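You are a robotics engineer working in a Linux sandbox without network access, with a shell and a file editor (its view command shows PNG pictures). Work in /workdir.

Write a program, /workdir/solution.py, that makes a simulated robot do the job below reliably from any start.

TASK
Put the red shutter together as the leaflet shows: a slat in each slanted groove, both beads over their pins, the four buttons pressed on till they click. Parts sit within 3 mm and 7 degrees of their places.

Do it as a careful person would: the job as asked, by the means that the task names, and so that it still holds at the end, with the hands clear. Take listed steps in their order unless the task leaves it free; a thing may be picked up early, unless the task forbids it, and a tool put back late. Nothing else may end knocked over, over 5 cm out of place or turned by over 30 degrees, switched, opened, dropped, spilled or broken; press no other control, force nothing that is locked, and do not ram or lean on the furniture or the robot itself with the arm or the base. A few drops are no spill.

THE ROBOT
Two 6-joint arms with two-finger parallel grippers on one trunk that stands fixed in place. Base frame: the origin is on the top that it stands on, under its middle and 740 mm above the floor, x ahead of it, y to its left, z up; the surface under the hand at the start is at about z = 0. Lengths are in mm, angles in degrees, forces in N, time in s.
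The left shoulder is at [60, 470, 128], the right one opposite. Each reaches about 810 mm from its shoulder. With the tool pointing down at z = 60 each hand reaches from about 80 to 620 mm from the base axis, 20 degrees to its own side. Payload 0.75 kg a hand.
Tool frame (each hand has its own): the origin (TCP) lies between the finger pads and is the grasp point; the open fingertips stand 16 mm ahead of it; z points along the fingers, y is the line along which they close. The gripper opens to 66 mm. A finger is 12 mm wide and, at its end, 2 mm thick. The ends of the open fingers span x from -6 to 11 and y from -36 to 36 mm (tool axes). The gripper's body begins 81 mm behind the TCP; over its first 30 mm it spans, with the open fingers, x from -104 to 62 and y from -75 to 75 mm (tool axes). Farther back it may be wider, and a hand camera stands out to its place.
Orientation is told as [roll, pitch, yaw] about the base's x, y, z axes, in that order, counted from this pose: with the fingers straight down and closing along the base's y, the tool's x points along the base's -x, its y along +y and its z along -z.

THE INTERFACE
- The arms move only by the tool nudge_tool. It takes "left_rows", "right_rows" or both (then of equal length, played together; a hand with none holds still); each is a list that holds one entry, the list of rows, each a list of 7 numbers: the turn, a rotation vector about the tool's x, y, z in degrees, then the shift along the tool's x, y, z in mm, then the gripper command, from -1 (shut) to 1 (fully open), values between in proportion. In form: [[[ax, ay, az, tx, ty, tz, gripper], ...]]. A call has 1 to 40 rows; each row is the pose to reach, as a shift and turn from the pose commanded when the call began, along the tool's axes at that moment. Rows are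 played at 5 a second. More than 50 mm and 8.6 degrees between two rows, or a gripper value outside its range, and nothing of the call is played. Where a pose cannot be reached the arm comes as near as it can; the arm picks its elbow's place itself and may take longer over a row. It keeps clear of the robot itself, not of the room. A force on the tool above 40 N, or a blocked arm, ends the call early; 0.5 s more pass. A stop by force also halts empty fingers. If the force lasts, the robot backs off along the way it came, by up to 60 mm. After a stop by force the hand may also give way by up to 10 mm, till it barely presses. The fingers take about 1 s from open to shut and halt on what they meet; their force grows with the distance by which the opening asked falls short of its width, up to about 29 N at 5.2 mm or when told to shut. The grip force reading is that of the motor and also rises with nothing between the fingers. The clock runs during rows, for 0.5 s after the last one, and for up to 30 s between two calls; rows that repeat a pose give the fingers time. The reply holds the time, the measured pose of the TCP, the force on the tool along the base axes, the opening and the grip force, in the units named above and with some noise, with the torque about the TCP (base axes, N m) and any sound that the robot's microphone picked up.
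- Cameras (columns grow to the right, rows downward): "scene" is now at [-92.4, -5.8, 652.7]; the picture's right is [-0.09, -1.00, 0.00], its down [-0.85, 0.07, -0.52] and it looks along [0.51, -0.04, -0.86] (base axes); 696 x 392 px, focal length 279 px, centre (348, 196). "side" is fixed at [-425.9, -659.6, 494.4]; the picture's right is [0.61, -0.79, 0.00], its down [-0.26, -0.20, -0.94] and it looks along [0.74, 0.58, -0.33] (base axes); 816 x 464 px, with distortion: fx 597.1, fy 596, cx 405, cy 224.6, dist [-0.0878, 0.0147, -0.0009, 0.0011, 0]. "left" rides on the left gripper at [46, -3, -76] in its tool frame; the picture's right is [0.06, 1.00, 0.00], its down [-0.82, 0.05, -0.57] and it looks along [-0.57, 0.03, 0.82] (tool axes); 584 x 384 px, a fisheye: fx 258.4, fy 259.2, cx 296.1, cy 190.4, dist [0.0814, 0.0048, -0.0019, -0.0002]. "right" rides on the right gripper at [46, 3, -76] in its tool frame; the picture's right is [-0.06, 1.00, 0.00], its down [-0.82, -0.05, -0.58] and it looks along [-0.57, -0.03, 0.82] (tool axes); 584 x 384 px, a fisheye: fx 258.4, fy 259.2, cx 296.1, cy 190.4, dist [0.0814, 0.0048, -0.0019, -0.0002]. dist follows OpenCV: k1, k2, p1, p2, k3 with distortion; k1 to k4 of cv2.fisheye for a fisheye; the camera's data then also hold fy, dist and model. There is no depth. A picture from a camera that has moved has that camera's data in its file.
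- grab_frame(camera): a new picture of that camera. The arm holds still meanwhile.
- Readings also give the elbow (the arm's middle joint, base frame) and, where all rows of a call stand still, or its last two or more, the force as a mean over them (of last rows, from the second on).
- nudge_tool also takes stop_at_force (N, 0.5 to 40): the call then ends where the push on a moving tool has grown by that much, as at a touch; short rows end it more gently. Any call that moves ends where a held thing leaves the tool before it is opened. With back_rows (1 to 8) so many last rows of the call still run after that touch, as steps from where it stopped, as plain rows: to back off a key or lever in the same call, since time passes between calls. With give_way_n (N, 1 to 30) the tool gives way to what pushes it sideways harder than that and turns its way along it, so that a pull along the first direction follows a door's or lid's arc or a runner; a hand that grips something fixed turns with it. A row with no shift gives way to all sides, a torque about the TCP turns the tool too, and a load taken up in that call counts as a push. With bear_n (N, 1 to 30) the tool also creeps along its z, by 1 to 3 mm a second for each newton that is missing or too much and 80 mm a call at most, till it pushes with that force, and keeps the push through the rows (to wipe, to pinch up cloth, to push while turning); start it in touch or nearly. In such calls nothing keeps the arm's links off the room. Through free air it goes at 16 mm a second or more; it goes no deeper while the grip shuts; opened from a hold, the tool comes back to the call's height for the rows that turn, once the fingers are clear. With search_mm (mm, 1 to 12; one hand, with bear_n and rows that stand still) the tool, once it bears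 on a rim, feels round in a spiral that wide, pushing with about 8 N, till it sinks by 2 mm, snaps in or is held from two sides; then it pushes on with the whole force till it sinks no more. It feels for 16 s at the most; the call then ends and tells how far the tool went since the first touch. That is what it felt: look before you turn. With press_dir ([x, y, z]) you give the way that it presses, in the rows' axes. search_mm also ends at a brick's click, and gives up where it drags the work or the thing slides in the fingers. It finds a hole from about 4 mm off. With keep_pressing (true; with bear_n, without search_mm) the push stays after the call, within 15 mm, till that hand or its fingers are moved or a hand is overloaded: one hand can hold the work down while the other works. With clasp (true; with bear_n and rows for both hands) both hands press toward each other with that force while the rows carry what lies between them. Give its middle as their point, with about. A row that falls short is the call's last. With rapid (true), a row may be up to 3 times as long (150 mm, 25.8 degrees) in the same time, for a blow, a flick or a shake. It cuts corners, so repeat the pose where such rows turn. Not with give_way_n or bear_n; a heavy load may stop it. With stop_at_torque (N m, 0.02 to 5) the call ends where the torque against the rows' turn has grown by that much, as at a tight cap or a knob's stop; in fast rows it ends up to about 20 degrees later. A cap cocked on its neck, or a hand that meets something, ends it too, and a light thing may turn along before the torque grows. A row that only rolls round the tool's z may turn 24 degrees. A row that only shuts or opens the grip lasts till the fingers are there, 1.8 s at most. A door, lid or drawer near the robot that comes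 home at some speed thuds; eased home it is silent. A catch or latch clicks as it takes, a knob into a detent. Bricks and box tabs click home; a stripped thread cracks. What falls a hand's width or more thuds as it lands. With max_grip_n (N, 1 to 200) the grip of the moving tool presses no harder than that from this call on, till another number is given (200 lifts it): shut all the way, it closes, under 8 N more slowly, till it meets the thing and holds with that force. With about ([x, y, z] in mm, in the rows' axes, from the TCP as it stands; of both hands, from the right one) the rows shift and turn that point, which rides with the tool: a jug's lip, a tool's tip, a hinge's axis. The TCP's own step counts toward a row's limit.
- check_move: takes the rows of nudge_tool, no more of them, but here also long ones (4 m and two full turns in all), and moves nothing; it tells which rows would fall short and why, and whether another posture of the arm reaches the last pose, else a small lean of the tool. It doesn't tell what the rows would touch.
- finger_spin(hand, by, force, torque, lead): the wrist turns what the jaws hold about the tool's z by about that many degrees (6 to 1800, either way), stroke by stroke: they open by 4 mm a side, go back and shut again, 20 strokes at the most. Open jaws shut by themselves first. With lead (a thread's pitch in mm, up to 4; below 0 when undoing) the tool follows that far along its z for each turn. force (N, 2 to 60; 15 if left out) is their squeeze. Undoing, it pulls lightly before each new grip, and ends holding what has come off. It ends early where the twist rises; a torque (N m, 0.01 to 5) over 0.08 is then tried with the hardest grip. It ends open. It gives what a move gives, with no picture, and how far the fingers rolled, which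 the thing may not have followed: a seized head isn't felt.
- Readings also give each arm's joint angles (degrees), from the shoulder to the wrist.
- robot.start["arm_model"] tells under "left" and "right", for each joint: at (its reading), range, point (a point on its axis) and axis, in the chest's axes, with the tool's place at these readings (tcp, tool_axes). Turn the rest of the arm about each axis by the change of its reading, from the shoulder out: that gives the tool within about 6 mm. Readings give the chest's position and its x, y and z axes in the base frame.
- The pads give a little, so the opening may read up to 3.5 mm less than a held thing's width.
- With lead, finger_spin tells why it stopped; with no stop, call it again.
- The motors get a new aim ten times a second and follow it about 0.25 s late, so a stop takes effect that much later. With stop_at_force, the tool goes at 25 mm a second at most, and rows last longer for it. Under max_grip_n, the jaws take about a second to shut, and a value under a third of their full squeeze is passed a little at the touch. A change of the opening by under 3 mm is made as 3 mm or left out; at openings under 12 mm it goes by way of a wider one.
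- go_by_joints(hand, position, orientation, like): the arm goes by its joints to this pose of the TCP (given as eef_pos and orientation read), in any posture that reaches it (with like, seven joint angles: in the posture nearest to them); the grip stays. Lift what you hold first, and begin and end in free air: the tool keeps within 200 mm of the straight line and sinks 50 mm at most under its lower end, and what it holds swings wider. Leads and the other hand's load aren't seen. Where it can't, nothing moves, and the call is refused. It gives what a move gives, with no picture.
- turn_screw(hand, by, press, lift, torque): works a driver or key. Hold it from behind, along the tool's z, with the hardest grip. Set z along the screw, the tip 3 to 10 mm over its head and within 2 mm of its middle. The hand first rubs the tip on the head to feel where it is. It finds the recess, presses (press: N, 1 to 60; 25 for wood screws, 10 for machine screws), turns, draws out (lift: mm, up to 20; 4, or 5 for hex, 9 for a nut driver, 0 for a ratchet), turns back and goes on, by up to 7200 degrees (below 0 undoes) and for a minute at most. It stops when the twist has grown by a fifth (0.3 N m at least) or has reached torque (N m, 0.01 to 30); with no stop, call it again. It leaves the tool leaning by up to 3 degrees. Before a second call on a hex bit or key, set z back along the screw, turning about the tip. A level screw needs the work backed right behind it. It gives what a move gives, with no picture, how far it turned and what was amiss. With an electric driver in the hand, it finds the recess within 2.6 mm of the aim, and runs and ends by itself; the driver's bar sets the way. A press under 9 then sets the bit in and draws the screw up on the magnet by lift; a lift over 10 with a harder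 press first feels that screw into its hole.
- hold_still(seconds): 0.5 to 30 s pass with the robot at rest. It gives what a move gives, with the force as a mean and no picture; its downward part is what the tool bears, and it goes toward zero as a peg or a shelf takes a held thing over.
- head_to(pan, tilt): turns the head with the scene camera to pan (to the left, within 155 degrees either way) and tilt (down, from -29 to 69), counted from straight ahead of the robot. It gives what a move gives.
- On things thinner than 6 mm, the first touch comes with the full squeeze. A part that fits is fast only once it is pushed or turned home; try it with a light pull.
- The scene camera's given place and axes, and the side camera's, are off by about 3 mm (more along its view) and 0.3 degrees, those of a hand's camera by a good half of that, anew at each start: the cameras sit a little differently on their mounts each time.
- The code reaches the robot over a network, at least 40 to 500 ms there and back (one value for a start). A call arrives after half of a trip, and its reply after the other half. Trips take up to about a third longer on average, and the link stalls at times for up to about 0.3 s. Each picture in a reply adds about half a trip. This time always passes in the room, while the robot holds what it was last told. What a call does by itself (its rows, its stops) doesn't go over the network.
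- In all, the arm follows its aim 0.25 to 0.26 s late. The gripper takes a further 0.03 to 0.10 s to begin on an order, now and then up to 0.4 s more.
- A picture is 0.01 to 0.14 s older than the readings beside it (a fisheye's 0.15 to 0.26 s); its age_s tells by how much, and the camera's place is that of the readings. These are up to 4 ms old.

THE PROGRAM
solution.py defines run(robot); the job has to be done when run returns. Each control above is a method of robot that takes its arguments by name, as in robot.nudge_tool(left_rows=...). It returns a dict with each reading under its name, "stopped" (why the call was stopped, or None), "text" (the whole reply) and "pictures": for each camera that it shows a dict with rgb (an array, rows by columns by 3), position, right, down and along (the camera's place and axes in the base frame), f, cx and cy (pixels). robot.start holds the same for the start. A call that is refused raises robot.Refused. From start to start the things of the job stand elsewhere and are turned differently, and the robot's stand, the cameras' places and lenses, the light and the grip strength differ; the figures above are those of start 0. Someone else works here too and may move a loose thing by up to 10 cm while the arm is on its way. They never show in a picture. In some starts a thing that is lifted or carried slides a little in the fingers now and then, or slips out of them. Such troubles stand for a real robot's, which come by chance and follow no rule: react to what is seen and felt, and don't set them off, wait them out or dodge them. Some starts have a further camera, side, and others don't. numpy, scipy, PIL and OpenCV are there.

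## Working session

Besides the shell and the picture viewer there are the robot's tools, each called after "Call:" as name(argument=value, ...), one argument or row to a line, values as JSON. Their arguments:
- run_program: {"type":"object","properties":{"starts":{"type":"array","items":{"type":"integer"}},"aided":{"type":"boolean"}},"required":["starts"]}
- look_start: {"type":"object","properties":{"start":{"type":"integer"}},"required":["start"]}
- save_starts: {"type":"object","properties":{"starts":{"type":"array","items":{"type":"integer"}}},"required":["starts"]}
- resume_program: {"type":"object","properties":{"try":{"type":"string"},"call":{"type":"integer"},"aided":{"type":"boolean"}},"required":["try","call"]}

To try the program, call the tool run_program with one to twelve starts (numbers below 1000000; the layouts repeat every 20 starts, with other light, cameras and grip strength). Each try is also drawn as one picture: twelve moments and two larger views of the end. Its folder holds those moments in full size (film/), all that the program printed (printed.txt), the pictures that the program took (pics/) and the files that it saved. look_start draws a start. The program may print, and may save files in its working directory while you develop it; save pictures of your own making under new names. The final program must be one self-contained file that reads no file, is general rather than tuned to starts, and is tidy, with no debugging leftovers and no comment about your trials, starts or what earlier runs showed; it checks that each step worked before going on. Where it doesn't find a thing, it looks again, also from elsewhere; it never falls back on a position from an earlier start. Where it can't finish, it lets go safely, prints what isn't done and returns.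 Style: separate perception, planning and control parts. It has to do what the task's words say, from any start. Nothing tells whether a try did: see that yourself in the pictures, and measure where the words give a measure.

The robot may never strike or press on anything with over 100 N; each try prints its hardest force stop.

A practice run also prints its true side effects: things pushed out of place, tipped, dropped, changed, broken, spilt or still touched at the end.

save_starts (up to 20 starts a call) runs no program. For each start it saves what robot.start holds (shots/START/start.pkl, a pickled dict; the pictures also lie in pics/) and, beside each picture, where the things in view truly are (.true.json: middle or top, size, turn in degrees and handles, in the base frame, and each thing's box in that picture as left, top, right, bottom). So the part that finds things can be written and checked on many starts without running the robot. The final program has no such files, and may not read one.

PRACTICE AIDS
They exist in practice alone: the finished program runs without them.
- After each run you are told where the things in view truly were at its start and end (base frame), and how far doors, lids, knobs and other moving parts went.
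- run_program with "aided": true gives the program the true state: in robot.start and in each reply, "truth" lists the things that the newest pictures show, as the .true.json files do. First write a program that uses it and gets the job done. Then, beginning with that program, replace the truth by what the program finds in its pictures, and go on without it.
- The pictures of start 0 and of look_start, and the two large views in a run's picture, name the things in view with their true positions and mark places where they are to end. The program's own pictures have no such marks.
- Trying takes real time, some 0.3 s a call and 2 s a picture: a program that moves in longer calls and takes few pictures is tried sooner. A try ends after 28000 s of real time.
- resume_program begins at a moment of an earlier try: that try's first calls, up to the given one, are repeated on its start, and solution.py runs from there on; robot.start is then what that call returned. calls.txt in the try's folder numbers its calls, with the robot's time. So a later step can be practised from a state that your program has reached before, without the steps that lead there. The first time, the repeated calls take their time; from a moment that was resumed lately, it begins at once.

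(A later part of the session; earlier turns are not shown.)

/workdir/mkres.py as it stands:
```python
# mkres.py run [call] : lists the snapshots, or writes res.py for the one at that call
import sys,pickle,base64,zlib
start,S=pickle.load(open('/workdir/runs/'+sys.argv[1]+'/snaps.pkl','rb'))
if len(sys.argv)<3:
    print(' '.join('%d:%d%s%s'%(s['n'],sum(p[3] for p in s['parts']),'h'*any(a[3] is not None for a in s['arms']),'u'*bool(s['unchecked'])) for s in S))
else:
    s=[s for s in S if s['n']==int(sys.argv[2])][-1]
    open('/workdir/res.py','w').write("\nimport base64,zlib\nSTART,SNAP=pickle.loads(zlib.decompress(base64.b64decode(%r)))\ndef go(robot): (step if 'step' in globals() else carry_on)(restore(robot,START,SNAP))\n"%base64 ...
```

Call:
run_program(
  starts=[100,101,102,103,104,105,106,107,108,109,110,111],
)

```text
start 100: the program ran to its end; ended at 1150 s after 493 calls; force stops 0; side effects: none; picture: runs/048_start100/film.png
truly, at the start (base frame, mm): shutter slat middle [424.0, 436.0, 24.0], turned -90.0 degrees; shutter slat middle [417.0, 403.0, 24.0], turned -90.0 degrees; shutter slat middle [409.0, 370.0, 24.0], turned -90.0 degrees; shutter slat middle [402.0, 337.0, 24.0], turned -90.0 degrees; shutter slat middle [394.0, 303.0, 24.0], turned -90.0 degrees; shutter slat middle [385.0, -241.0, 24.0], turned -90.0 degrees; shutter slat middle [397.0, -273.0, 24.0], turned -90.0 degrees; shutter slat middle [409.0, -304.0, 24.0], turned -90.0 degrees; shutter slat middle [421.0, -336.0, 24.0], turned -90.0 degrees; cover bead middle [194.0, 43.0, 17.0], turned -90.0 degrees; cover bead middle [243.0, 43.0, 17.0], turned -90.0 degrees; wooden button middle [138.0, 19.0, 8.0], turned -72.0 degrees; wooden button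 middle [197.0, 277.0, 8.0], turned 110.0 degrees; wooden button middle [83.0, -58.0, 8.0], turned -146.0 degrees; wooden button middle [138.0, -336.0, 8.0], turned -172.0 degrees; slat comb middle [403.0, -288.0, 9.0], turned -69.0 degrees
truly, at the end (base frame, mm): shutter slat middle [390.0, 45.0, 32.0], turned -90.0 degrees; shutter slat middle [390.0, 144.0, 32.0], turned 90.0 degrees; shutter slat middle [390.0, 111.0, 32.0], turned -90.0 degrees; shutter slat middle [391.0, 78.0, 32.0], turned -90.0 degrees; shutter slat middle [391.0, 177.0, 32.0], turned 90.0 degrees; shutter slat middle [391.0, 12.0, 32.0], turned 90.0 degrees; shutter slat middle [391.0, -21.0, 32.0], turned 90.0 degrees; shutter slat middle [390.0, -54.0, 32.0], turned 90.0 degrees; shutter slat middle [391.0, -87.0, 32.0], turned 90.0 degrees; cover bead middle [477.0, 21.0, 56.0], turned -90.0 degrees; cover bead middle [304.0, 21.0, 56.0], turned -90.0 degrees; wooden button middle [477.0, -109.0, 68.0], turned -115.0 degrees; wooden button middle [305.0, 151.0, 68.0], turned 108.0 degrees; wooden button middle [477.0, 151.0, 68.0], turned -124.0 degrees; wooden button middle [305.0, -109.0, 68.0], turned 173.0 degrees; slat comb middle [409.0, 370.0, 9.0], turned -103.0 degrees
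Setback: a slat is not in the fingers.
Setback: a slat missed its seat.
Setback: a slat missed its seat.
Setback: a bead is not in the fingers.
Setback: a bead is not in the fingers.
Setback: a button is not where it was.

start 101: the program ran to its end; ended at 1146 s after 476 calls; force stops 0; side effects: none; picture: runs/048_start101/film.png
truly, at the start (base frame, mm): shutter slat middle [350.0, 309.0, 24.0], turned -90.0 degrees; shutter slat middle [361.0, 277.0, 24.0], turned -90.0 degrees; shutter slat middle [372.0, 245.0, 24.0], turned -90.0 degrees; shutter slat middle [383.0, 213.0, 24.0], turned -90.0 degrees; shutter slat middle [395.0, 181.0, 24.0], turned -90.0 degrees; shutter slat middle [334.0, -348.0, 24.0], turned -90.0 degrees; shutter slat middle [330.0, -382.0, 24.0], turned -90.0 degrees; shutter slat middle [327.0, -416.0, 24.0], turned -90.0 degrees; shutter slat middle [324.0, -450.0, 24.0], turned -90.0 degrees; cover bead middle [204.0, -100.0, 17.0], turned -92.0 degrees; cover bead middle [253.0, -101.0, 17.0], turned -92.0 degrees; wooden button middle [188.0, 369.0, 8.0], turned 33.0 degrees; wooden button middle [98.0, -47.0, 8.0], turned -123.0 degrees; wooden button middle [71.0, -303.0, 8.0], turned 179.0 degrees; wooden button middle [191.0, -504.0, 8.0], turned -10.0 degrees; red shutter frame middle [390.0, -80.0, 40.0], turned -90.0 degrees
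truly, at the end (base frame, mm): shutter slat middle [389.0, -56.0, 32.0], turned -90.0 degrees; shutter slat middle [390.0, 76.0, 32.0], turned -90.0 degrees; shutter slat middle [390.0, -23.0, 32.0], turned -90.0 degrees; shutter slat middle [390.0, 43.0, 32.0], turned -90.0 degrees; shutter slat middle [389.0, 10.0, 32.0], turned -90.0 degrees; shutter slat middle [390.0, -89.0, 32.0], turned 90.0 degrees; shutter slat middle [389.0, -122.0, 32.0], turned 90.0 degrees; shutter slat middle [389.0, -155.0, 32.0], turned 90.0 degrees; shutter slat middle [389.0, -188.0, 32.0], turned 90.0 degrees; cover bead middle [303.0, -79.0, 56.0], turned -90.0 degrees; cover bead middle [476.0, -80.0, 56.0], turned -90.0 degrees; wooden button middle [476.0, 50.0, 68.0], turned 170.0 degrees; wooden button middle [304.0, 50.0, 68.0], turned -125.0 degrees; wooden button middle [476.0, -210.0, 68.0], turned 108.0 degrees; wooden button middle [304.0, -210.0, 68.0], turned 52.0 degrees; slat comb middle [329.0, -399.0, 9.0], turned -95.0 degrees
Setback: a slat missed its seat.
Setback: a button is not where it was.

start 102: the program ran to its end; ended at 1110 s after 487 calls; force stops 0; side effects: none; picture: runs/048_start102/film.png
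truly, at the start (base frame, mm): shutter slat middle [339.0, 373.0, 24.0], turned -90.0 degrees; shutter slat middle [335.0, 339.0, 24.0], turned -90.0 degrees; shutter slat middle [330.0, 305.0, 24.0], turned -90.0 degrees; shutter slat middle [326.0, 272.0, 24.0], turned -90.0 degrees; shutter slat middle [322.0, 238.0, 24.0], turned -90.0 degrees; shutter slat middle [240.0, -283.0, 24.0], turned -90.0 degrees; shutter slat middle [243.0, -317.0, 24.0], turned -90.0 degrees; shutter slat middle [246.0, -351.0, 24.0], turned -90.0 degrees; shutter slat middle [248.0, -385.0, 24.0], turned -90.0 degrees; cover bead middle [121.0, -34.0, 17.0], turned -81.0 degrees; cover bead middle [169.0, -26.0, 17.0], turned -81.0 degrees; wooden button middle [349.0, 457.0, 8.0], turned -69.0 degrees; wooden button middle [123.0, 290.0, 8.0], turned -115.0 degrees; wooden button middle [213.0, -436.0, 8.0], turned 131.0 degrees; wooden button middle [17.0, -168.0, 8.0], turned 37.0 degrees; red shutter frame middle [340.0, -30.0, 40.0], turned -90.0 degrees
truly, at the end (base frame, mm): shutter slat middle [339.0, 94.0, 32.0], turned -90.0 degrees; shutter slat middle [340.0, -5.0, 32.0], turned -90.0 degrees; shutter slat middle [340.0, 28.0, 32.0], turned -90.0 degrees; shutter slat middle [340.0, 60.0, 32.0], turned -90.0 degrees; shutter slat middle [340.0, 127.0, 32.0], turned 90.0 degrees; shutter slat middle [340.0, -71.0, 32.0], turned 90.0 degrees; shutter slat middle [340.0, -39.0, 32.0], turned 90.0 degrees; shutter slat middle [340.0, -137.0, 32.0], turned 90.0 degrees; shutter slat middle [340.0, -104.0, 32.0], turned 90.0 degrees; cover bead middle [253.0, -29.0, 56.0], turned -90.0 degrees; cover bead middle [426.0, -29.0, 56.0], turned -90.0 degrees; wooden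 button middle [426.0, 101.0, 68.0], turned -108.0 degrees; wooden button middle [254.0, 101.0, 68.0], turned -116.0 degrees; wooden button middle [254.0, -159.0, 68.0], turned 172.0 degrees; wooden button middle [426.0, -159.0, 68.0], turned -25.0 degrees; slat comb middle [244.0, -331.0, 9.0], turned -85.0 degrees
Setback: a slat had to be pushed home.
Setback: a slat is not in the fingers.

start 103: the program ran to its end; ended at 1027 s after 466 calls; force stops 0; side effects: none; picture: runs/048_start103/film.png
truly, at the start (base frame, mm): shutter slat middle [363.0, 350.0, 24.0], turned -90.0 degrees; shutter slat middle [373.0, 318.0, 24.0], turned -90.0 degrees; shutter slat middle [383.0, 285.0, 24.0], turned -90.0 degrees; shutter slat middle [393.0, 253.0, 24.0], turned -90.0 degrees; shutter slat middle [402.0, 220.0, 24.0], turned -90.0 degrees; shutter slat middle [379.0, -362.0, 24.0], turned -90.0 degrees; shutter slat middle [364.0, -393.0, 24.0], turned -90.0 degrees; shutter slat middle [348.0, -423.0, 24.0], turned -90.0 degrees; shutter slat middle [333.0, -453.0, 24.0], turned -90.0 degrees; cover bead middle [179.0, -95.0, 17.0], turned -92.0 degrees; cover bead middle [227.0, -98.0, 17.0], turned -92.0 degrees; wooden button middle [185.0, 156.0, 8.0], turned 116.0 degrees; wooden button middle [121.0, 32.0, 8.0], turned 6.0 degrees; wooden button middle [183.0, -450.0, 8.0], turned 130.0 degrees; wooden button middle [115.0, -169.0, 8.0], turned -137.0 degrees; red shutter frame middle [390.0, -80.0, 40.0], turned -90.0 degrees
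truly, at the end (base frame, mm): shutter slat middle [390.0, -55.0, 32.0], turned -90.0 degrees; shutter slat middle [389.0, 77.0, 32.0], turned -90.0 degrees; shutter slat middle [389.0, 43.0, 32.0], turned -90.0 degrees; shutter slat middle [390.0, -22.0, 32.0], turned -90.0 degrees; shutter slat middle [389.0, 11.0, 32.0], turned -90.0 degrees; shutter slat middle [390.0, -88.0, 32.0], turned 90.0 degrees; shutter slat middle [390.0, -121.0, 32.0], turned 90.0 degrees; shutter slat middle [390.0, -154.0, 32.0], turned 90.0 degrees; shutter slat middle [390.0, -187.0, 32.0], turned 90.0 degrees; cover bead middle [476.0, -79.0, 56.0], turned -90.0 degrees; cover bead middle [304.0, -80.0, 56.0], turned -90.0 degrees; wooden button middle [304.0, 51.0, 68.0], turned 99.0 degrees; wooden button middle [476.0, 51.0, 68.0], turned 45.0 degrees; wooden button middle [304.0, -209.0, 68.0], turned 170.0 degrees; wooden button middle [476.0, -209.0, 68.0], turned -176.0 degrees; slat comb middle [356.0, -407.0, 9.0], turned -117.0 degrees
Setback: a bead is not in the fingers.
Setback: a bead missed its seat.
Setback: a bead missed its seat.

start 104: the program ran to its end; ended at 1035 s after 468 calls; force stops 0; side effects: none; picture: runs/048_start104/film.png
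truly, at the start (base frame, mm): shutter slat middle [457.0, 327.0, 24.0], turned 0.0 degrees; shutter slat middle [451.0, 294.0, 24.0], turned 0.0 degrees; shutter slat middle [444.0, 260.0, 24.0], turned 0.0 degrees; shutter slat middle [438.0, 227.0, 24.0], turned 0.0 degrees; shutter slat middle [432.0, 194.0, 24.0], turned 0.0 degrees; shutter slat middle [446.0, -349.0, 24.0], turned -90.0 degrees; shutter slat middle [446.0, -383.0, 24.0], turned -90.0 degrees; shutter slat middle [446.0, -417.0, 24.0], turned -90.0 degrees; shutter slat middle [446.0, -451.0, 24.0], turned -90.0 degrees; cover bead middle [198.0, -80.0, 17.0], turned -90.0 degrees; cover bead middle [248.0, -80.0, 17.0], turned -90.0 degrees; wooden button middle [115.0, 49.0, 8.0], turned -111.0 degrees; wooden button middle [159.0, -32.0, 8.0], turned -88.0 degrees; wooden button middle [249.0, -345.0, 8.0], turned 58.0 degrees; wooden button middle [317.0, -383.0, 8.0], turned 171.0 degrees; red shutter frame middle [390.0, -80.0, 40.0], turned -90.0 degrees
truly, at the end (base frame, mm): shutter slat middle [390.0, -56.0, 32.0], turned -90.0 degrees; shutter slat middle [390.0, 43.0, 32.0], turned -90.0 degrees; shutter slat middle [390.0, 10.0, 32.0], turned -90.0 degrees; shutter slat middle [390.0, -23.0, 32.0], turned -90.0 degrees; shutter slat middle [390.0, 76.0, 32.0], turned -90.0 degrees; shutter slat middle [390.0, -89.0, 32.0], turned 90.0 degrees; shutter slat middle [390.0, -122.0, 32.0], turned 90.0 degrees; shutter slat middle [390.0, -155.0, 32.0], turned 90.0 degrees; shutter slat middle [390.0, -188.0, 32.0], turned 90.0 degrees; cover bead middle [476.0, -80.0, 56.0], turned -90.0 degrees; cover bead middle [303.0, -79.0, 56.0], turned -90.0 degrees; wooden button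 middle [476.0, -210.0, 68.0], turned -130.0 degrees; wooden button middle [476.0, 50.0, 68.0], turned -126.0 degrees; wooden button middle [304.0, 50.0, 68.0], turned 32.0 degrees; wooden button middle [304.0, -210.0, 68.0], turned -165.0 degrees; slat comb middle [446.0, -401.0, 9.0], turned -90.0 degrees
Setback: a bead missed its seat.
Setback: a button is not where it was.
Setback: a button was not gripped.

start 105: the program ran to its end; ended at 1092 s after 455 calls; force stops 0; side effects: none; picture: runs/048_start105/film.png
truly, at the start (base frame, mm): shutter slat middle [270.0, 324.0, 24.0], turned -90.0 degrees; shutter slat middle [261.0, 292.0, 24.0], turned -90.0 degrees; shutter slat middle [253.0, 259.0, 24.0], turned -90.0 degrees; shutter slat middle [244.0, 226.0, 24.0], turned -90.0 degrees; shutter slat middle [236.0, 193.0, 24.0], turned -90.0 degrees; shutter slat middle [270.0, -382.0, 24.0], turned -90.0 degrees; shutter slat middle [279.0, -415.0, 24.0], turned -90.0 degrees; shutter slat middle [288.0, -448.0, 24.0], turned -90.0 degrees; shutter slat middle [297.0, -481.0, 24.0], turned -90.0 degrees; cover bead middle [91.0, -102.0, 17.0], turned -89.0 degrees; cover bead middle [140.0, -101.0, 17.0], turned -89.0 degrees; wooden button middle [-38.0, -97.0, 8.0], turned -52.0 degrees; wooden button middle [117.0, 274.0, 8.0], turned -34.0 degrees; wooden button middle [248.0, -316.0, 8.0], turned 166.0 degrees; wooden button middle [117.0, -369.0, 8.0], turned -14.0 degrees; red shutter frame middle [290.0, -80.0, 40.0], turned -90.0 degrees
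truly, at the end (base frame, mm): shutter slat middle [290.0, -55.0, 32.0], turned -90.0 degrees; shutter slat middle [290.0, -22.0, 32.0], turned -90.0 degrees; shutter slat middle [290.0, 44.0, 32.0], turned -90.0 degrees; shutter slat middle [289.0, 10.0, 32.0], turned -90.0 degrees; shutter slat middle [290.0, 77.0, 32.0], turned -90.0 degrees; shutter slat middle [289.0, -154.0, 32.0], turned 90.0 degrees; shutter slat middle [289.0, -187.0, 32.0], turned 90.0 degrees; shutter slat middle [290.0, -88.0, 32.0], turned 90.0 degrees; shutter slat middle [290.0, -121.0, 32.0], turned 90.0 degrees; cover bead middle [376.0, -79.0, 56.0], turned -90.0 degrees; cover bead middle [204.0, -78.0, 56.0], turned -90.0 degrees; wooden button middle [-122.0, -51.0, 8.0], turned -51.0 degrees; wooden button middle [376.0, 51.0, 68.0], turned -14.0 degrees; wooden button middle [376.0, -209.0, 68.0], turned 124.0 degrees; wooden button middle [118.0, -371.0, 8.0], turned -11.0 degrees; slat comb middle [284.0, -432.0, 9.0], turned -75.0 degrees
Setback: a slat is not in the fingers.
Setback: a button is not where it was.
Setback: no clear way for the arm.
Setback: a button was not gripped.
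Setback: no clear way for the arm.
Setback: no clear way for the arm.
Setback: no clear way for the arm.
Setback: no clear way for the arm.
Setback: no clear way for the arm.
Setback: no clear way for the arm.
Setback: no clear way for the arm.
Setback: no clear way for the arm.
Setback: no clear way for the arm.
Setback: no clear way for the arm.
Setback: no clear way for the arm.
Giving up: too much went wrong.
Not done: 2 of 4 buttons are not in place.

start 106: the program ran to its end; ended at 1353 s after 519 calls; force stops 0; side effects: none; picture: runs/048_start106/film.png
truly, at the start (base frame, mm): shutter slat middle [342.0, 355.0, 24.0], turned 0.0 degrees; shutter slat middle [335.0, 321.0, 24.0], turned 0.0 degrees; shutter slat middle [329.0, 288.0, 24.0], turned 0.0 degrees; shutter slat middle [322.0, 255.0, 24.0], turned 0.0 degrees; shutter slat middle [315.0, 221.0, 24.0], turned 0.0 degrees; shutter slat middle [371.0, -325.0, 24.0], turned -90.0 degrees; shutter slat middle [376.0, -359.0, 24.0], turned -90.0 degrees; shutter slat middle [381.0, -393.0, 24.0], turned -90.0 degrees; shutter slat middle [386.0, -426.0, 24.0], turned -90.0 degrees; cover bead middle [189.0, -63.0, 17.0], turned -89.0 degrees; cover bead middle [238.0, -62.0, 17.0], turned -89.0 degrees; wooden button middle [145.0, 76.0, 8.0], turned 165.0 degrees; wooden button middle [144.0, 372.0, 8.0], turned -165.0 degrees; wooden button middle [270.0, -386.0, 8.0], turned -1.0 degrees; wooden button middle [149.0, -350.0, 8.0], turned 36.0 degrees; slat comb middle [329.0, 288.0, 9.0], turned -101.0 degrees
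truly, at the end (base frame, mm): shutter slat middle [391.0, -55.0, 32.0], turned -90.0 degrees; shutter slat middle [391.0, 10.0, 32.0], turned -90.0 degrees; shutter slat middle [391.0, -22.0, 32.0], turned -90.0 degrees; shutter slat middle [391.0, 44.0, 32.0], turned -90.0 degrees; shutter slat middle [391.0, 77.0, 32.0], turned -90.0 degrees; shutter slat middle [391.0, -88.0, 32.0], turned 90.0 degrees; shutter slat middle [391.0, -121.0, 32.0], turned 90.0 degrees; shutter slat middle [391.0, -154.0, 32.0], turned 90.0 degrees; shutter slat middle [391.0, -187.0, 32.0], turned 90.0 degrees; cover bead middle [477.0, -79.0, 56.0], turned -90.0 degrees; cover bead middle [305.0, -79.0, 56.0], turned -90.0 degrees; wooden button middle [477.0, 51.0, 68.0], turned -153.0 degrees; wooden button middle [305.0, 51.0, 68.0], turned -112.0 degrees; wooden button middle [477.0, -209.0, 68.0], turned 18.0 degrees; wooden button middle [305.0, -209.0, 68.0], turned 36.0 degrees; slat comb middle [379.0, -377.0, 9.0], turned -82.0 degrees
Setback: a slat missed its seat.
Setback: a slat missed its seat.
Setback: a button missed its seat.

start 107: the program ran to its end; ended at 1160 s after 460 calls; force stops 0; side effects: none; picture: runs/048_start107/film.png
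truly, at the start (base frame, mm): shutter slat middle [382.0, 409.0, 24.0], turned -90.0 degrees; shutter slat middle [376.0, 376.0, 24.0], turned -90.0 degrees; shutter slat middle [369.0, 342.0, 24.0], turned -90.0 degrees; shutter slat middle [363.0, 309.0, 24.0], turned -90.0 degrees; shutter slat middle [356.0, 276.0, 24.0], turned -90.0 degrees; shutter slat middle [410.0, -338.0, 24.0], turned 0.0 degrees; shutter slat middle [395.0, -369.0, 24.0], turned 0.0 degrees; shutter slat middle [380.0, -399.0, 24.0], turned 0.0 degrees; shutter slat middle [365.0, -430.0, 24.0], turned 0.0 degrees; cover bead middle [151.0, 5.0, 17.0], turned -93.0 degrees; cover bead middle [200.0, 2.0, 17.0], turned -93.0 degrees; wooden button middle [71.0, 45.0, 8.0], turned 9.0 degrees; wooden button middle [190.0, 406.0, 8.0], turned 55.0 degrees; wooden button middle [212.0, -283.0, 8.0], turned -90.0 degrees; wooden button middle [61.0, -284.0, 8.0], turned -151.0 degrees; slat comb middle [387.0, -384.0, 9.0], turned -116.0 degrees
truly, at the end (base frame, mm): shutter slat middle [340.0, 126.0, 32.0], turned 90.0 degrees; shutter slat middle [340.0, -6.0, 32.0], turned -90.0 degrees; shutter slat middle [340.0, 60.0, 32.0], turned -90.0 degrees; shutter slat middle [340.0, 27.0, 32.0], turned -90.0 degrees; shutter slat middle [340.0, 93.0, 32.0], turned -90.0 degrees; shutter slat middle [340.0, -105.0, 32.0], turned 90.0 degrees; shutter slat middle [340.0, -39.0, 32.0], turned 90.0 degrees; shutter slat middle [340.0, -72.0, 32.0], turned 90.0 degrees; shutter slat middle [341.0, -138.0, 32.0], turned 90.0 degrees; cover bead middle [426.0, -29.0, 56.0], turned -90.0 degrees; cover bead middle [254.0, -29.0, 56.0], turned -90.0 degrees; wooden button middle [426.0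, 101.0, 68.0], turned -150.0 degrees; wooden button middle [254.0, 100.0, 68.0], turned 11.0 degrees; wooden button middle [255.0, -160.0, 68.0], turned -92.0 degrees; wooden button middle [427.0, -159.0, 68.0], turned 151.0 degrees; slat comb middle [388.0, -381.0, 9.0], turned -116.0 degrees
Setback: a bead is not in the fingers.

start 108: the program ran to its end; ended at 951 s after 451 calls; force stops 0; side effects: none; picture: runs/048_start108/film.png
truly, at the start (base frame, mm): shutter slat middle [365.0, 456.0, 24.0], turned 0.0 degrees; shutter slat middle [352.0, 425.0, 24.0], turned 0.0 degrees; shutter slat middle [340.0, 393.0, 24.0], turned 0.0 degrees; shutter slat middle [327.0, 362.0, 24.0], turned 0.0 degrees; shutter slat middle [315.0, 330.0, 24.0], turned 0.0 degrees; shutter slat middle [428.0, -268.0, 24.0], turned -90.0 degrees; shutter slat middle [439.0, -300.0, 24.0], turned -90.0 degrees; shutter slat middle [450.0, -332.0, 24.0], turned -90.0 degrees; shutter slat middle [461.0, -364.0, 24.0], turned -90.0 degrees; cover bead middle [202.0, -100.0, 17.0], turned -88.0 degrees; cover bead middle [251.0, -98.0, 17.0], turned -88.0 degrees; wooden button middle [130.0, 303.0, 8.0], turned 20.0 degrees; wooden button middle [267.0, 252.0, 8.0], turned 12.0 degrees; wooden button middle [257.0, 178.0, 8.0], turned -23.0 degrees; wooden button middle [153.0, -317.0, 8.0], turned -65.0 degrees; slat comb middle [340.0, 393.0, 9.0], turned -112.0 degrees
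truly, at the end (base frame, mm): shutter slat middle [389.0, 143.0, 32.0], turned 90.0 degrees; shutter slat middle [389.0, 110.0, 32.0], turned -90.0 degrees; shutter slat middle [389.0, 77.0, 32.0], turned -90.0 degrees; shutter slat middle [389.0, 44.0, 32.0], turned -90.0 degrees; shutter slat middle [389.0, 176.0, 32.0], turned 90.0 degrees; shutter slat middle [389.0, 11.0, 32.0], turned 90.0 degrees; shutter slat middle [389.0, -55.0, 32.0], turned 90.0 degrees; shutter slat middle [389.0, -88.0, 32.0], turned 90.0 degrees; shutter slat middle [390.0, -22.0, 32.0], turned 90.0 degrees; cover bead middle [475.0, 20.0, 56.0], turned -90.0 degrees; cover bead middle [303.0, 19.0, 56.0], turned -90.0 degrees; wooden button middle [303.0, 150.0, 68.0], turned 16.0 degrees; wooden button middle [475.0, 150.0, 68.0], turned 25.0 degrees; wooden button middle [303.0, -110.0, 68.0], turned -83.0 degrees; wooden button middle [475.0, -110.0, 68.0], turned -81.0 degrees; slat comb middle [340.0, 393.0, 9.0], turned -112.0 degrees
Setback: a slat is not in the fingers.

start 109: the program ran to its end; ended at 952 s after 433 calls; force stops 0; side effects: none; picture: runs/048_start109/film.png
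truly, at the start (base frame, mm): shutter slat middle [372.0, 379.0, 24.0], turned 0.0 degrees; shutter slat middle [375.0, 345.0, 24.0], turned 0.0 degrees; shutter slat middle [378.0, 312.0, 24.0], turned 0.0 degrees; shutter slat middle [382.0, 278.0, 24.0], turned 0.0 degrees; shutter slat middle [385.0, 244.0, 24.0], turned 0.0 degrees; shutter slat middle [425.0, -316.0, 24.0], turned 0.0 degrees; shutter slat middle [441.0, -345.0, 24.0], turned 0.0 degrees; shutter slat middle [458.0, -375.0, 24.0], turned 0.0 degrees; shutter slat middle [474.0, -405.0, 24.0], turned 0.0 degrees; cover bead middle [156.0, -66.0, 17.0], turned -91.0 degrees; cover bead middle [205.0, -66.0, 17.0], turned -91.0 degrees; wooden button middle [83.0, 126.0, 8.0], turned 13.0 degrees; wooden button middle [221.0, 281.0, 8.0], turned 124.0 degrees; wooden button middle [73.0, -91.0, 8.0], turned -157.0 degrees; wooden button middle [248.0, -359.0, 8.0], turned 60.0 degrees; red shutter frame middle [340.0, -30.0, 40.0], turned -90.0 degrees
truly, at the end (base frame, mm): shutter slat middle [339.0, -6.0, 32.0], turned -90.0 degrees; shutter slat middle [340.0, 27.0, 32.0], turned -90.0 degrees; shutter slat middle [339.0, 60.0, 32.0], turned -90.0 degrees; shutter slat middle [340.0, 126.0, 32.0], turned 90.0 degrees; shutter slat middle [339.0, 93.0, 32.0], turned -90.0 degrees; shutter slat middle [340.0, -138.0, 32.0], turned 90.0 degrees; shutter slat middle [340.0, -105.0, 32.0], turned 90.0 degrees; shutter slat middle [340.0, -72.0, 32.0], turned 90.0 degrees; shutter slat middle [340.0, -39.0, 32.0], turned 90.0 degrees; cover bead middle [425.0, -29.0, 56.0], turned -90.0 degrees; cover bead middle [254.0, -30.0, 56.0], turned -90.0 degrees; wooden button middle [253.0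, 100.0, 68.0], turned 34.0 degrees; wooden button middle [425.0, 101.0, 68.0], turned 117.0 degrees; wooden button middle [426.0, -159.0, 68.0], turned 162.0 degrees; wooden button middle [254.0, -160.0, 68.0], turned 79.0 degrees; slat comb middle [378.0, 311.0, 9.0], turned -84.0 degrees

start 110: the program ran to its end; ended at 1071 s after 446 calls; force stops 0; side effects: none; picture: runs/048_start110/film.png
truly, at the start (base frame, mm): shutter slat middle [391.0, 371.0, 24.0], turned -90.0 degrees; shutter slat middle [395.0, 337.0, 24.0], turned -90.0 degrees; shutter slat middle [400.0, 303.0, 24.0], turned -90.0 degrees; shutter slat middle [404.0, 269.0, 24.0], turned -90.0 degrees; shutter slat middle [408.0, 236.0, 24.0], turned -90.0 degrees; shutter slat middle [419.0, -322.0, 24.0], turned -90.0 degrees; shutter slat middle [416.0, -356.0, 24.0], turned -90.0 degrees; shutter slat middle [413.0, -390.0, 24.0], turned -90.0 degrees; shutter slat middle [410.0, -424.0, 24.0], turned -90.0 degrees; cover bead middle [139.0, -5.0, 17.0], turned -94.0 degrees; cover bead middle [188.0, -8.0, 17.0], turned -94.0 degrees; wooden button middle [199.0, 289.0, 8.0], turned 19.0 degrees; wooden button middle [138.0, 288.0, 8.0], turned 146.0 degrees; wooden button middle [77.0, -140.0, 8.0], turned -92.0 degrees; wooden button middle [75.0, -266.0, 8.0], turned -74.0 degrees; slat comb middle [400.0, 303.0, 9.0], turned -83.0 degrees
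truly, at the end (base frame, mm): shutter slat middle [340.0, -6.0, 32.0], turned -90.0 degrees; shutter slat middle [340.0, 27.0, 32.0], turned -90.0 degrees; shutter slat middle [340.0, 93.0, 32.0], turned -90.0 degrees; shutter slat middle [340.0, 126.0, 32.0], turned 90.0 degrees; shutter slat middle [340.0, 60.0, 32.0], turned -90.0 degrees; shutter slat middle [340.0, -39.0, 32.0], turned 90.0 degrees; shutter slat middle [340.0, -72.0, 32.0], turned 90.0 degrees; shutter slat middle [341.0, -105.0, 32.0], turned 90.0 degrees; shutter slat middle [340.0, -138.0, 32.0], turned 90.0 degrees; cover bead middle [254.0, -30.0, 56.0], turned -90.0 degrees; cover bead middle [426.0, -30.0, 56.0], turned -90.0 degrees; wooden button middle [254.0, 101.0, 68.0], turned 33.0 degrees; wooden button middle [426.0, 100.0, 68.0], turned 165.0 degrees; wooden button middle [254.0, -159.0, 68.0], turned -111.0 degrees; wooden button middle [426.0, -160.0, 68.0], turned -115.0 degrees; slat comb middle [415.0, -373.0, 9.0], turned -95.0 degrees
Setback: a button is not where it was.

start 111: the program ran to its end; ended at 1036 s after 454 calls; force stops 0; side effects: none; picture: runs/048_start111/film.png
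truly, at the start (base frame, mm): shutter slat middle [413.0, 331.0, 24.0], turned -90.0 degrees; shutter slat middle [424.0, 299.0, 24.0], turned -90.0 degrees; shutter slat middle [435.0, 267.0, 24.0], turned -90.0 degrees; shutter slat middle [447.0, 235.0, 24.0], turned -90.0 degrees; shutter slat middle [458.0, 203.0, 24.0], turned -90.0 degrees; shutter slat middle [406.0, -330.0, 24.0], turned -90.0 degrees; shutter slat middle [401.0, -363.0, 24.0], turned -90.0 degrees; shutter slat middle [396.0, -397.0, 24.0], turned -90.0 degrees; shutter slat middle [390.0, -430.0, 24.0], turned -90.0 degrees; cover bead middle [203.0, -96.0, 17.0], turned -91.0 degrees; cover bead middle [252.0, -96.0, 17.0], turned -91.0 degrees; wooden button middle [190.0, 166.0, 8.0], turned -131.0 degrees; wooden button middle [209.0, 228.0, 8.0], turned 176.0 degrees; wooden button middle [266.0, -520.0, 8.0], turned -67.0 degrees; wooden button middle [267.0, -415.0, 8.0], turned -179.0 degrees; red shutter frame middle [390.0, -80.0, 40.0], turned -90.0 degrees
truly, at the end (base frame, mm): shutter slat middle [391.0, -55.0, 32.0], turned -90.0 degrees; shutter slat middle [390.0, -23.0, 32.0], turned -90.0 degrees; shutter slat middle [391.0, 11.0, 32.0], turned -90.0 degrees; shutter slat middle [391.0, 43.0, 32.0], turned -90.0 degrees; shutter slat middle [390.0, 77.0, 32.0], turned -90.0 degrees; shutter slat middle [391.0, -88.0, 32.0], turned 90.0 degrees; shutter slat middle [391.0, -121.0, 32.0], turned 90.0 degrees; shutter slat middle [391.0, -154.0, 32.0], turned 90.0 degrees; shutter slat middle [390.0, -187.0, 32.0], turned 90.0 degrees; cover bead middle [476.0, -80.0, 56.0], turned -90.0 degrees; cover bead middle [305.0, -79.0, 56.0], turned -90.0 degrees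; wooden button middle [477.0, 51.0, 68.0], turned -132.0 degrees; wooden button middle [305.0, 51.0, 68.0], turned 180.0 degrees; wooden button middle [305.0, -209.0, 68.0], turned 12.0 degrees; wooden button middle [477.0, -209.0, 68.0], turned -164.0 degrees; slat comb middle [398.0, -379.0, 9.0], turned -99.0 degrees
Setback: a button is not where it was.
```

```bash
cd /workdir && cat src/f_planning.py; cat hooks.py | head -130
```

```text
class Blocked(Exception):
    """A step cannot be done from here."""


class GiveUp(Exception):
    """The job cannot be finished."""


def rod(a, b, width):
    along = unit(b - a)
    across = unit(np.cross(along, X if abs(along[2]) > 0.9 else Z))
    axes = np.array([along, across, np.cross(along, across)]).T
    return Box(from_axes(axes, (a + b) / 2), (norm(b - a), width, width))


HAND_BODY = [Box.between((-27, -76, -97), (27, 76, -68)),        # the fingers' rail, in the tool's axes
             Box.between((27, -9, -92), (62, 9, -68)),           # the camera
             Box.between((-104, -24, -142), (-27, 24, -90)),     # the bracket across from it
             Box.between((-40, -34, -230), (32, 34, -97))]       # the wrist


def finger_slices(opening, marks):
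    """The fingers are wedges: for each, blocks between these distances from its tip."""
    return [Box.between((-4 - 0.42 * min(far, 58), s * opening / 2, 16 - near),
                        (8 + 0.48 * min(far, 58), s * (opening / 2 + min(2 + 0.43 * far, 25)), 16 - far))
            for s in (1, -1) for near, far in marks]


@functools.lru_cache(maxsize=None)
def hand_points(opening):
    slices = finger_slices(opening, [(s, s) for s in (0, 5, 10, 15, 21, 28, 36, 46, 58, 72)])
    return np.vstack([block.surface(16) for block in HAND_BODY + slices])


def arm_blocks(chain, q, opening):
    tool, _, points = chain.frames(q)
    hand = HAND_BODY + finger_slices(opening, ((0, 8), (8, 20), (20, 38), (38, 84)))
    return [rod(points[1], points[2], 90), rod(points[2], points[4], 70)] + [block.moved(tool) for block in hand]


def pillar(foot, width, height):
    return [Box(pose(foot + Z * height / 2, (0, 0, yaw)), (width, 0.27 * width, height)) for yaw in range(0, 180, 30)]


def robot_feet(chains):
    """What the camera post and the arms stand on."""
    blocks = pillar(np.zeros(3), 104, 55) + [Box.between((-40, -40, 55), (40, 40, 115))]
    for chain in chains:
        foot = chain.shoulder * [1, 1, 0]
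        blocks += pillar(foot, 204, 10) + pillar(foot, 132, 82) + pillar(foot, 110, 170)
        blocks.append(Box.between(foot + (-200, -55, 0), foot + (-60, 55, 62)))
    return blocks


class Space:
    """The room as one arm has to mind it, with this opening and this load (a block in the tool's axes)."""

    def __init__(self, chain, blocks, opening, load=None):
        self.chain = chain
        self.points = hand_points(round(opening))
        self.load = np.empty((0, 3)) if load is None else load.surface(12)
        self.back = np.array([inv(block.place) for block in blocks])
        self.half = np.array([block.half for block in blocks])

    def room(self, points, most=45.0):
        """How far these points are from the nearest block."""
        middle = points.mean(0)
        reach = np.linalg.norm(points - middle, axis=1).max() + most
        near = box_distance(self.back[:, :3, :3] @ middle + self.back[:, :3, 3], self.half) < reach
        local = points @ self.back[near, :3, :3].transpose(0, 2, 1) + self.back[near, None, :3, 3]
        return box_distance(local, self.half[near, None]).min(initial=most)

    def clearance(self, q, with_load=True):
        tool, _, joints = self.chain.frames(q)
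        points = apply(tool, np.vstack([self.points, self.load]) if with_load else self.points)
        forearm = joints[2] + np.linspace(0, 1, 9)[:, None] * (joints[4] - joints[2])
        upper = rod(joints[1], joints[2], 80)
        least = min(points[:, 2].min(), self.room(points), self.room(forearm, 77) - 32, upper.distance(points).min())
        return min(least, self.leeway(q)) if norm(tool[:3, 3] - self.chain.shoulder) < 300 else least

    def leeway(self, q):
        """How far the hand is from the ring round the arm's foot that the robot keeps it out of."""
        x, y, z = (apply(self.chain.as_read.forward(q), hand_points(66)) - self.chain.shoulder * [1, 1, 0]).T
        return box_distance(np.c_[np.hypot(x, y), z - 64], np.array([110, 22])).min()

    def allows(self, tool, clearance, ease=4.0, with_load=True):
        """The posture for this pose if it is easy and clear enough, else None."""
        q = self.chain.posture(tool)
        return q if q is not None and self.chain.ease(q) >= ease and self.clearance(q, with_load) >= clearance else None

    def line(self, q, target):
        """Postures along the straight way from q to a pose, or None."""
        path, least = [q], min(1, self.chain.ease(q) - 1)
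        for tool in steps_between(self.chain.forward(q), target, 14, 3):
            q = self.chain.solve(tool, q)
            if q is None or self.chain.ease(q) < least or np.abs(q - path[-1]).max() > 20:
                return None
            path.append(q)
        return path

    @staticmethod
    def swing(a, b):
        return list(np.linspace(a, b, 2 + int(np.abs(b - a).max() / 2)))

    def is_clear(self, path, ends, margin=16.0):
        """Whether the path keeps the margin, or near the route's ends at least as much room as they have."""
        places, needed = np.array([self.chain.forward(q)[:3, 3] for q in path]), margin
        for end in ends:
            apart = np.linalg.norm(places - self.chain.forward(end)[:3, 3], axis=1)
            needed = np.minimum(needed, self.clearance(end) - 1.5 + 0.2 * np.maximum(apart - 25, 0))
        return all(self.clearance(q) >= least for q, least in zip(path, needed))

    def exits(self, q):
        """Ways out of a posture into freer air: none, or upward and toward the shoulder."""
        yield [q]
        tool = self.chain.forward(q)
        inward = unit((self.chain.shoulder - tool[:3, 3]) * [1, 1, 0])
        for up, back in ((35, 0), (70, 0), (35, 50), (70, 60), (130, 30), (130, 120), (200, 100),
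                         (60, -80), (150, -100)):
            path = self.line(q, shifted(tool, Z * up + inward * back))
            if path and self.is_clear(path, [q]):
                yield path

    def route(self, q, goal, by_way_of):
        """A clear path between two postures."""
        direct = self.line(q, self.chain.forward(goal))
        if direct and np.abs(direct[-1] - goal).max() < 5 and self.is_clear(direct, [q, goal]):
            return direct
        pairs = sorted(((a, b[::-1]) for b in list(self.exits(goal)) for a in list(self.exits(q))),
                       key=lambda pair: len(pair[0]) + len(pair[1]))
        for middle in [[]] + [[posture] for posture in by_way_of]:
            for out, into in pairs:
                stops = [out[-1]] + middle + [into[0]]
                across = [p for a, b in zip(stops, stops[1:]) for p in self.swing(a, b)]
                if self.is_clear(across, [q, goal]):
                    return out + across + into
        raise Blocked("no clear way for the arm")

# ---- dev hooks
import pickle,time,traceback
np.set_printoptions(precision=2,suppress=True,linewidth=200)
LOG=[]
import builtins
_TXT=open('log.txt','w')
def print(*a):
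    builtins.print(*a,file=_TXT,flush=True)
    if str(a[0]).startswith(('Giving','Not done','Traceback','The ','Setback')): builtins.print(*a)
def note(*a): LOG.append(a)
_call=Link.call
def call(self,name,**k):
    self.n=getattr(self,'n',0)+1
    r=_call(self,name,**k)
    extra=[l for l in r['text'].split('\n') if not l.startswith(('clock','left_','right_','chest','head pan','stops so far','stopped')) and 'joints allow' not in l] if name!='grab_frame' else []
    if extra or r.get('stopped'): print('  [%d]'%self.n,name,(r.get('stopped') or '')[:150],' | '.join(extra)[:200])
    note('call',self.n,name,k,{a:b for a,b in r.items() if a not in('pictures','text')}); return r
Link.call=call
_pic=Link.picture
def picture(self,camera):
    v=_pic(self,camera); self.p=getattr(self,'p',-1)+1; v.n=self.p; note('pic',v.n,self.n); v.camera=camera; return v
Link.picture=picture
_fit=fit_shape
def fit_shape(view,shape,seen,spread,reaches=(8,5,3,2),pivot=None,blockers=()):
    f=_fit(view,shape,seen,spread,reaches,pivot,blockers)
    name=[k for k,v in globals().items() if v is shape and k.endswith('SHAPE')]
    rec=('fit',getattr(view,'n',-1),getattr(view,'camera','scene'),name[0] if name else '?',seen,spread,reaches,pivot,[(b.place,2*b.half) for b in blockers],f.seen,f.count,f.share,view.place.copy(),getattr(view,'joints',None),f.covariance)
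    f.rec=rec
    return f
_fit_in=fit_in
LAST={}
def fit_in(view,shape,place,*a,**k):
    f=_fit_in(view,shape,place,*a,**k); LOG.append(f.rec+(place,)); LAST.setdefault('fits',[]).append('%d/%.2f'%(f.count,f.share)+('/%.2f'%f.fair)*bool(f.fair!=f.share)); return f
def fits(): return ' '.join(LAST.pop('fits',[])[:6])
_learn=Friction.learn
def learn(self,loads,way,lead):
    note('land',id(self),loads,way,lead,self.lead(loads,way)); _learn(self,loads,way,lead)
Friction.learn=learn
def six(t): return np.r_[t[:3,3],turn_of(t)].round(1)
def wrap(cls,name,before=None,after=None):
    f=getattr(cls,name)
    def g(self,*a,**k):
        s=before(self,*a,**k) if before else None
        r=f(self,*a,**k)
        if after: after(self,r,s,*a,**k)
        return r
    setattr(cls,name,g)
def pn(link): return 'c%d p%d'%(getattr(link,'n',0),getattr(link,'p',-1))
wrap(Job,'take',lambda J,part,seat,way: print(pn(J.link),'TAKE',part.form,part.place[:3,3].round(),'->',seat[:3,3].round(),way.arm.side,way.lean,'t=%.0f'%J.link.reading['clock']))
wrap(Job,'look_for',lambda J,*a: fits(),lambda J,r,s,forms,point,*a: print(pn(J.link),'look',*forms,point.round(),'lacking',J.bench.lacking(forms[0].split()[-1])))
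wrap(Job,'pass_slat',lambda J,g: print(pn(J.link),' PASS'))
wrap(Job,'set_down',lambda J,*a: print(pn(J.link),' SET DOWN'))
def _a(J,r,s,arm,place,fitting):
    LAST['place']=place=lifted(place,-fitting.above); print('   above',six(inv(place)@arm.place()@arm.held),arm.side)
wrap(Job,'line_up',None,_a)
def _a(J,r,s,arm,seat):
    place=LAST.pop('place'); note('lower',arm.part.kind,arm.side,r)
    print('   last',six(inv(place)@arm.place()@arm.held),'F',arm.value('wrist_force')) if r else print('   MISS')
wrap(Job,'insert',lambda *a: LAST.pop('place',0),_a)
def _a(J,r,s,arm,place): print('   stand d',gap(s[0],arm.held)[2].round(1),'calls',J.link.n-s[1],'F',arm.value('wrist_force'))
wrap(Job,'stand',lambda J,arm,*a: (arm.held,J.link.n),_a)
def _b(B,arm,view,*a): fits(); return arm.held
def _a(B,r,s,arm,view,*a):
    d=gap(s,arm.held).round(1)
    if 'place' in LAST: print('   p%d stage'%view.n,six(inv(LAST['place'])@arm.place()@arm.held),'F',arm.value('wrist_force'),'d',d,fits(),'' if r else 'NOFIT')
    else: print('   p%d held d'%view.n,d,fits(),'' if r else 'NOFIT')
wrap(Bench,'see_held',_b,_a)
wrap(Bench,'see_frame',lambda *a: fits(),lambda B,r,s,arm,view: print('   p%d NOFRAME'%view.n,fits()) if r is B.frame and B.free_seats('bead') else None)
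wrap(Bench,'see_seated',lambda *a: fits(),lambda B,r,s,arm,view,part: print('   p%d seated'%view.n,None if r is None else round(max(apply(r,X*e*SIZES[part.kind]/2)[2] for e in(1,-1)),1),fits(),'' if r is None or norm(r[:3,3])<4 else six(r)))
_off=Bench.see_offered
def see_offered(view,place,giver):
    fits(); r=_off(view,place,giver); print('   p%d offered'%view.n,'NOFIT' if r is None else six(inv(place)@r),fits()); return r
Bench.see_offered=staticmethod(see_offered)
def _b(A,*a): return six(inv(LAST['place'])@A.place()@A.held)[:3] if A.part and 'place' in LAST else None
def _a(A,r,s,point,force): print('   push',round(norm(force),1),A.value('eef_pos'),A.value('wrist_force')) if s is None else print('   coax',s,'->',_b(A),A.value('wrist_force'))
wrap(Arm,'push',_b,_a)
def dump(): pickle.dump(LOG,open('log.pkl','wb'))
_run=run
def run(robot):
    t=time.time(); c=time.process_time()
    try: (go if 'go' in globals() else _run)(robot)
    except Exception: print(traceback.format_exc()[-1200:])
    finally: dump(); print('END real %.0f cpu %.0f'%(time.time()-t,time.process_time()-c))

# ---- snapshots
SNAPS=[]; SIGHT=[]
wrap(Calibration,'learn_grip',lambda C,arm,seen: SIGHT.append((arm.side,seen)))
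wrap(Calibration,'learn_frame',lambda C,arm,joints,fit: SIGHT.append((arm.side,joints,fit.seen,fit.covariance)))
def seat_index(p): return next((i for i,s in enumerate(SEATS[p.kind]) if s is p.seat),None)
def snapshot(J,*a):
    B=J.bench; ix=lambda p: None if p is None else B.parts.index(p)
    SNAPS.append(copy.deepcopy(dict(n=J.link.n,p=J.link.p,frame=B.frame,leaflet=(B.leaflet.place,2*B.leaflet.half),first=B.calibration.first_frame,values=B.calibration.values,sight=list(SIGHT),
      parts=[(p.form,p.place,seat_index(p),p.seated) for p in B.parts],stands=[(0,b.place,2*b.half) for b in B.stands],
      arms=[(a.aim,a.aim_known,a.opening,ix(a.part),a.held,a.friction.factors,a.friction.doubt) for a in J.arms],
      tries=J.tries,misses=J.misses,unchecked=J.unchecked and (J.arms.index(J.unchecked[0]),ix(J.unchecked[1]),J.unchecked[2]),trail=J.trail,clicked=J.link.clicked,
      reading={k:v for k,v in J.link.reading.items() if k not in('pictures','text','truth')})))
wrap(Job,'advance',snapshot)
def restore(robot,start,S):
    now=robot.start
    class R:
        Refused=robot.Refused
        def __getattr__(s,k): return getattr(robot,k)
    r=R(); r.start=start; J=Job(r); B=J.bench
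    J.link.reading.update(S['reading']); J.link.n=0; J.link.p=-1; J.link.clicked=S['clicked']
    B.frame=S['frame']; B.leaflet=Box(*S['leaflet']); C=B.calibration=Calibration(J.arms,S['first']); C.values=S['values']
    real=C.learn; C.learn=lambda arm,m: C.sightings.append([arm,m,None])
    for s in S['sight']:
        arm=J.arms[s[0]=='right']
        C.learn_grip(arm,s[1]) if len(s)==2 else C.learn_frame(arm,s[1],Fit(s[2],s[3]))
    del C.learn
    for a in J.arms: a.chain=C.chain(a,C.values)
    for kind,place,seat,seated in S['parts']:
        p=Part(kind,place); p.seat=None if seat is None else SEATS[p.kind][seat]; p.seated=seated; B.parts.append(p)
    B.stands=[b for k,p,s in S['stands'] for b in ([c.moved(lifted(p,14)) for c in STANDS['slat']] if abs(s[0]-124)<.1 else [Box(p,s)])]
    for a,(aim,known,op,part,held,f,d) in zip(J.arms,S['arms']):
        a.aim,a.aim_known,a.opening,a.part,a.held=aim,known,op,None if part is None else B.parts[part],held; a.friction.factors,a.friction.doubt=f,d
    u=S['unchecked']; J.unchecked=u and (J.arms[u[0]],B.parts[u[1]],u[2]); J.trail=S['trail']; J.tries=S.get('tries',0); J.misses=S.get('misses',0)
    return J
def slim(start):
    s=dict(start); s['pictures']={k:{**v,'rgb':np.zeros((8,8,3),np.uint8)} for k,v in start['pictures'].items()}; s.pop('truth',0); return s
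_init=Job.__init__
def __init__(J,robot): _init(J,robot); LAST['start']=slim(robot.start)
Job.__init__=__init__
def dump(): pickle.dump(LOG,open('log.pkl','wb')); pickle.dump((LAST.get('start'),SNAPS),open('snaps.pkl','wb'))
def carry_on(J):
    J.prepare=lambda: None
    try: J.assemble()
    except (Blocked,GiveUp) as t: print(f"Giving up: {t}.")
    J.withdraw(); J.report()
```

```bash
cd /workdir && wc -l runs/048_start105/log.txt && grep -n -i "setback\|take\|look_for\|search\|survey" runs/048_start105/log.txt | tail -70 | cut -c1-170; python3 mkres.py 048_start105 | tail -22
```

```text
169 runs/048_start105/log.txt
8:c47 p18 TAKE slat [ 283. -414.   24.] -> [   0. -108.   32.] right 0 t=144
17:c71 p24 TAKE slat [ 274. -380.   24.] -> [  0. -76.  32.] right 0 t=189
26:c98 p30 TAKE slat [ 301. -478.   24.] -> [  0. -43.  32.] right 0 t=239
35:c127 p36 TAKE slat [ 292. -445.   24.] -> [  0. -10.  32.] right 0 t=292
44:c153 p42 TAKE slat [270. 326.  24.] -> [ 0. 23. 32.] left 0 t=341
55:c188 p49 TAKE slat [261. 293.  24.] -> [ 0. 56. 32.] left 0 t=420
66:c221 p56 TAKE slat [244. 227.  24.] -> [ 0. 90. 32.] left 0 t=498
77:c254 p63 TAKE slat [236. 195.  24.] -> [  0. 122.  32.] left 0 t=576
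79:Setback: a slat is not in the fingers.
81:c264 p65 TAKE slat [253. 260.  24.] -> [  0. 122.  32.] left 0 t=597
92:c298 p72 TAKE slat [231. 195.  24.] -> [  0. 156.  32.] left 0 t=678
103:c335 p79 TAKE bead [  91. -102.   16.] -> [86.  0. 56.] right 0 t=775
110:c356 p84 TAKE bead [ 140. -101.   16.] -> [-86.   0.  56.] left 0 t=826
117:c375 p89 TAKE button [-36. -98.   8.] -> [  86. -130.   68.] right 0 t=871
118:Setback: a button is not where it was.
120:c380 p91 TAKE button [ 250. -315.    8.] -> [  86. -130.   68.] right 0 t=898
131:c411 p94 TAKE button [-120.  -52.    8.] -> [ 86. 130.  68.] left 0 t=966
132:Setback: no clear way for the arm.
133:c412 p94 TAKE button [117. 275.   8.] -> [ 86. 130.  68.] left 0 t=973
142:c442 p97 TAKE button [ 120. -369.    8.] -> [ -86. -130.   68.] right -28 t=1035
143:Setback: a button was not gripped.
145:c454 p99 TAKE button [-120.  -52.    8.] -> [ -86. -130.   68.] right 0 t=1070
146:Setback: no clear way for the arm.
147:c454 p99 TAKE button [-120.  -52.    8.] -> [ -86. -130.   68.] right 0 t=1070
148:Setback: no clear way for the arm.
149:c454 p99 TAKE button [-120.  -52.    8.] -> [-86. 130.  68.] left 0 t=1070
150:Setback: no clear way for the arm.
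151:c455 p99 TAKE button [-120.  -52.    8.] -> [ -86. -130.   68.] right 0 t=1092
152:Setback: no clear way for the arm.
153:c455 p99 TAKE button [-120.  -52.    8.] -> [ -86. -130.   68.] right 0 t=1092
154:Setback: no clear way for the arm.
155:c455 p99 TAKE button [-120.  -52.    8.] -> [-86. 130.  68.] left 0 t=1092
156:Setback: no clear way for the arm.
157:c455 p99 TAKE button [-120.  -52.    8.] -> [ -86. -130.   68.] right 0 t=1092
158:Setback: no clear way for the arm.
159:c455 p99 TAKE button [-120.  -52.    8.] -> [ -86. -130.   68.] right 0 t=1092
160:Setback: no clear way for the arm.
161:c455 p99 TAKE button [-120.  -52.    8.] -> [-86. 130.  68.] left 0 t=1092
162:Setback: no clear way for the arm.
163:c455 p99 TAKE button [-120.  -52.    8.] -> [ -86. -130.   68.] right 0 t=1092
164:Setback: no clear way for the arm.
165:c455 p99 TAKE button [-120.  -52.    8.] -> [ -86. -130.   68.] right 0 t=1092
166:Setback: no clear way for the arm.
47:0 56:0h 69:1u 71:1 80:1h 96:2u 98:2 106:2h 125:3u 127:3 136:3h 151:4u 153:4 162:4h 170:4h 185:5u 188:5 197:5h 205:5h 219:6u 221:6 229:6h 237:6h 252:7u 254:7 261:7 264:7 271:7h 279:7h 296:8u 298:8 305:8h 314:8h 333:9u 335:9 341:9h 354:10u 356:10 363:10h 373:11u 375:11 378:11 380:11 389:11h 404:12u 411:12 412:12 422:12h 437:13u 442:13 452:13 454:13 454:13 454:13 455:13 455:13 455:13 455:13 455:13 455:13 455:13 455:13
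```

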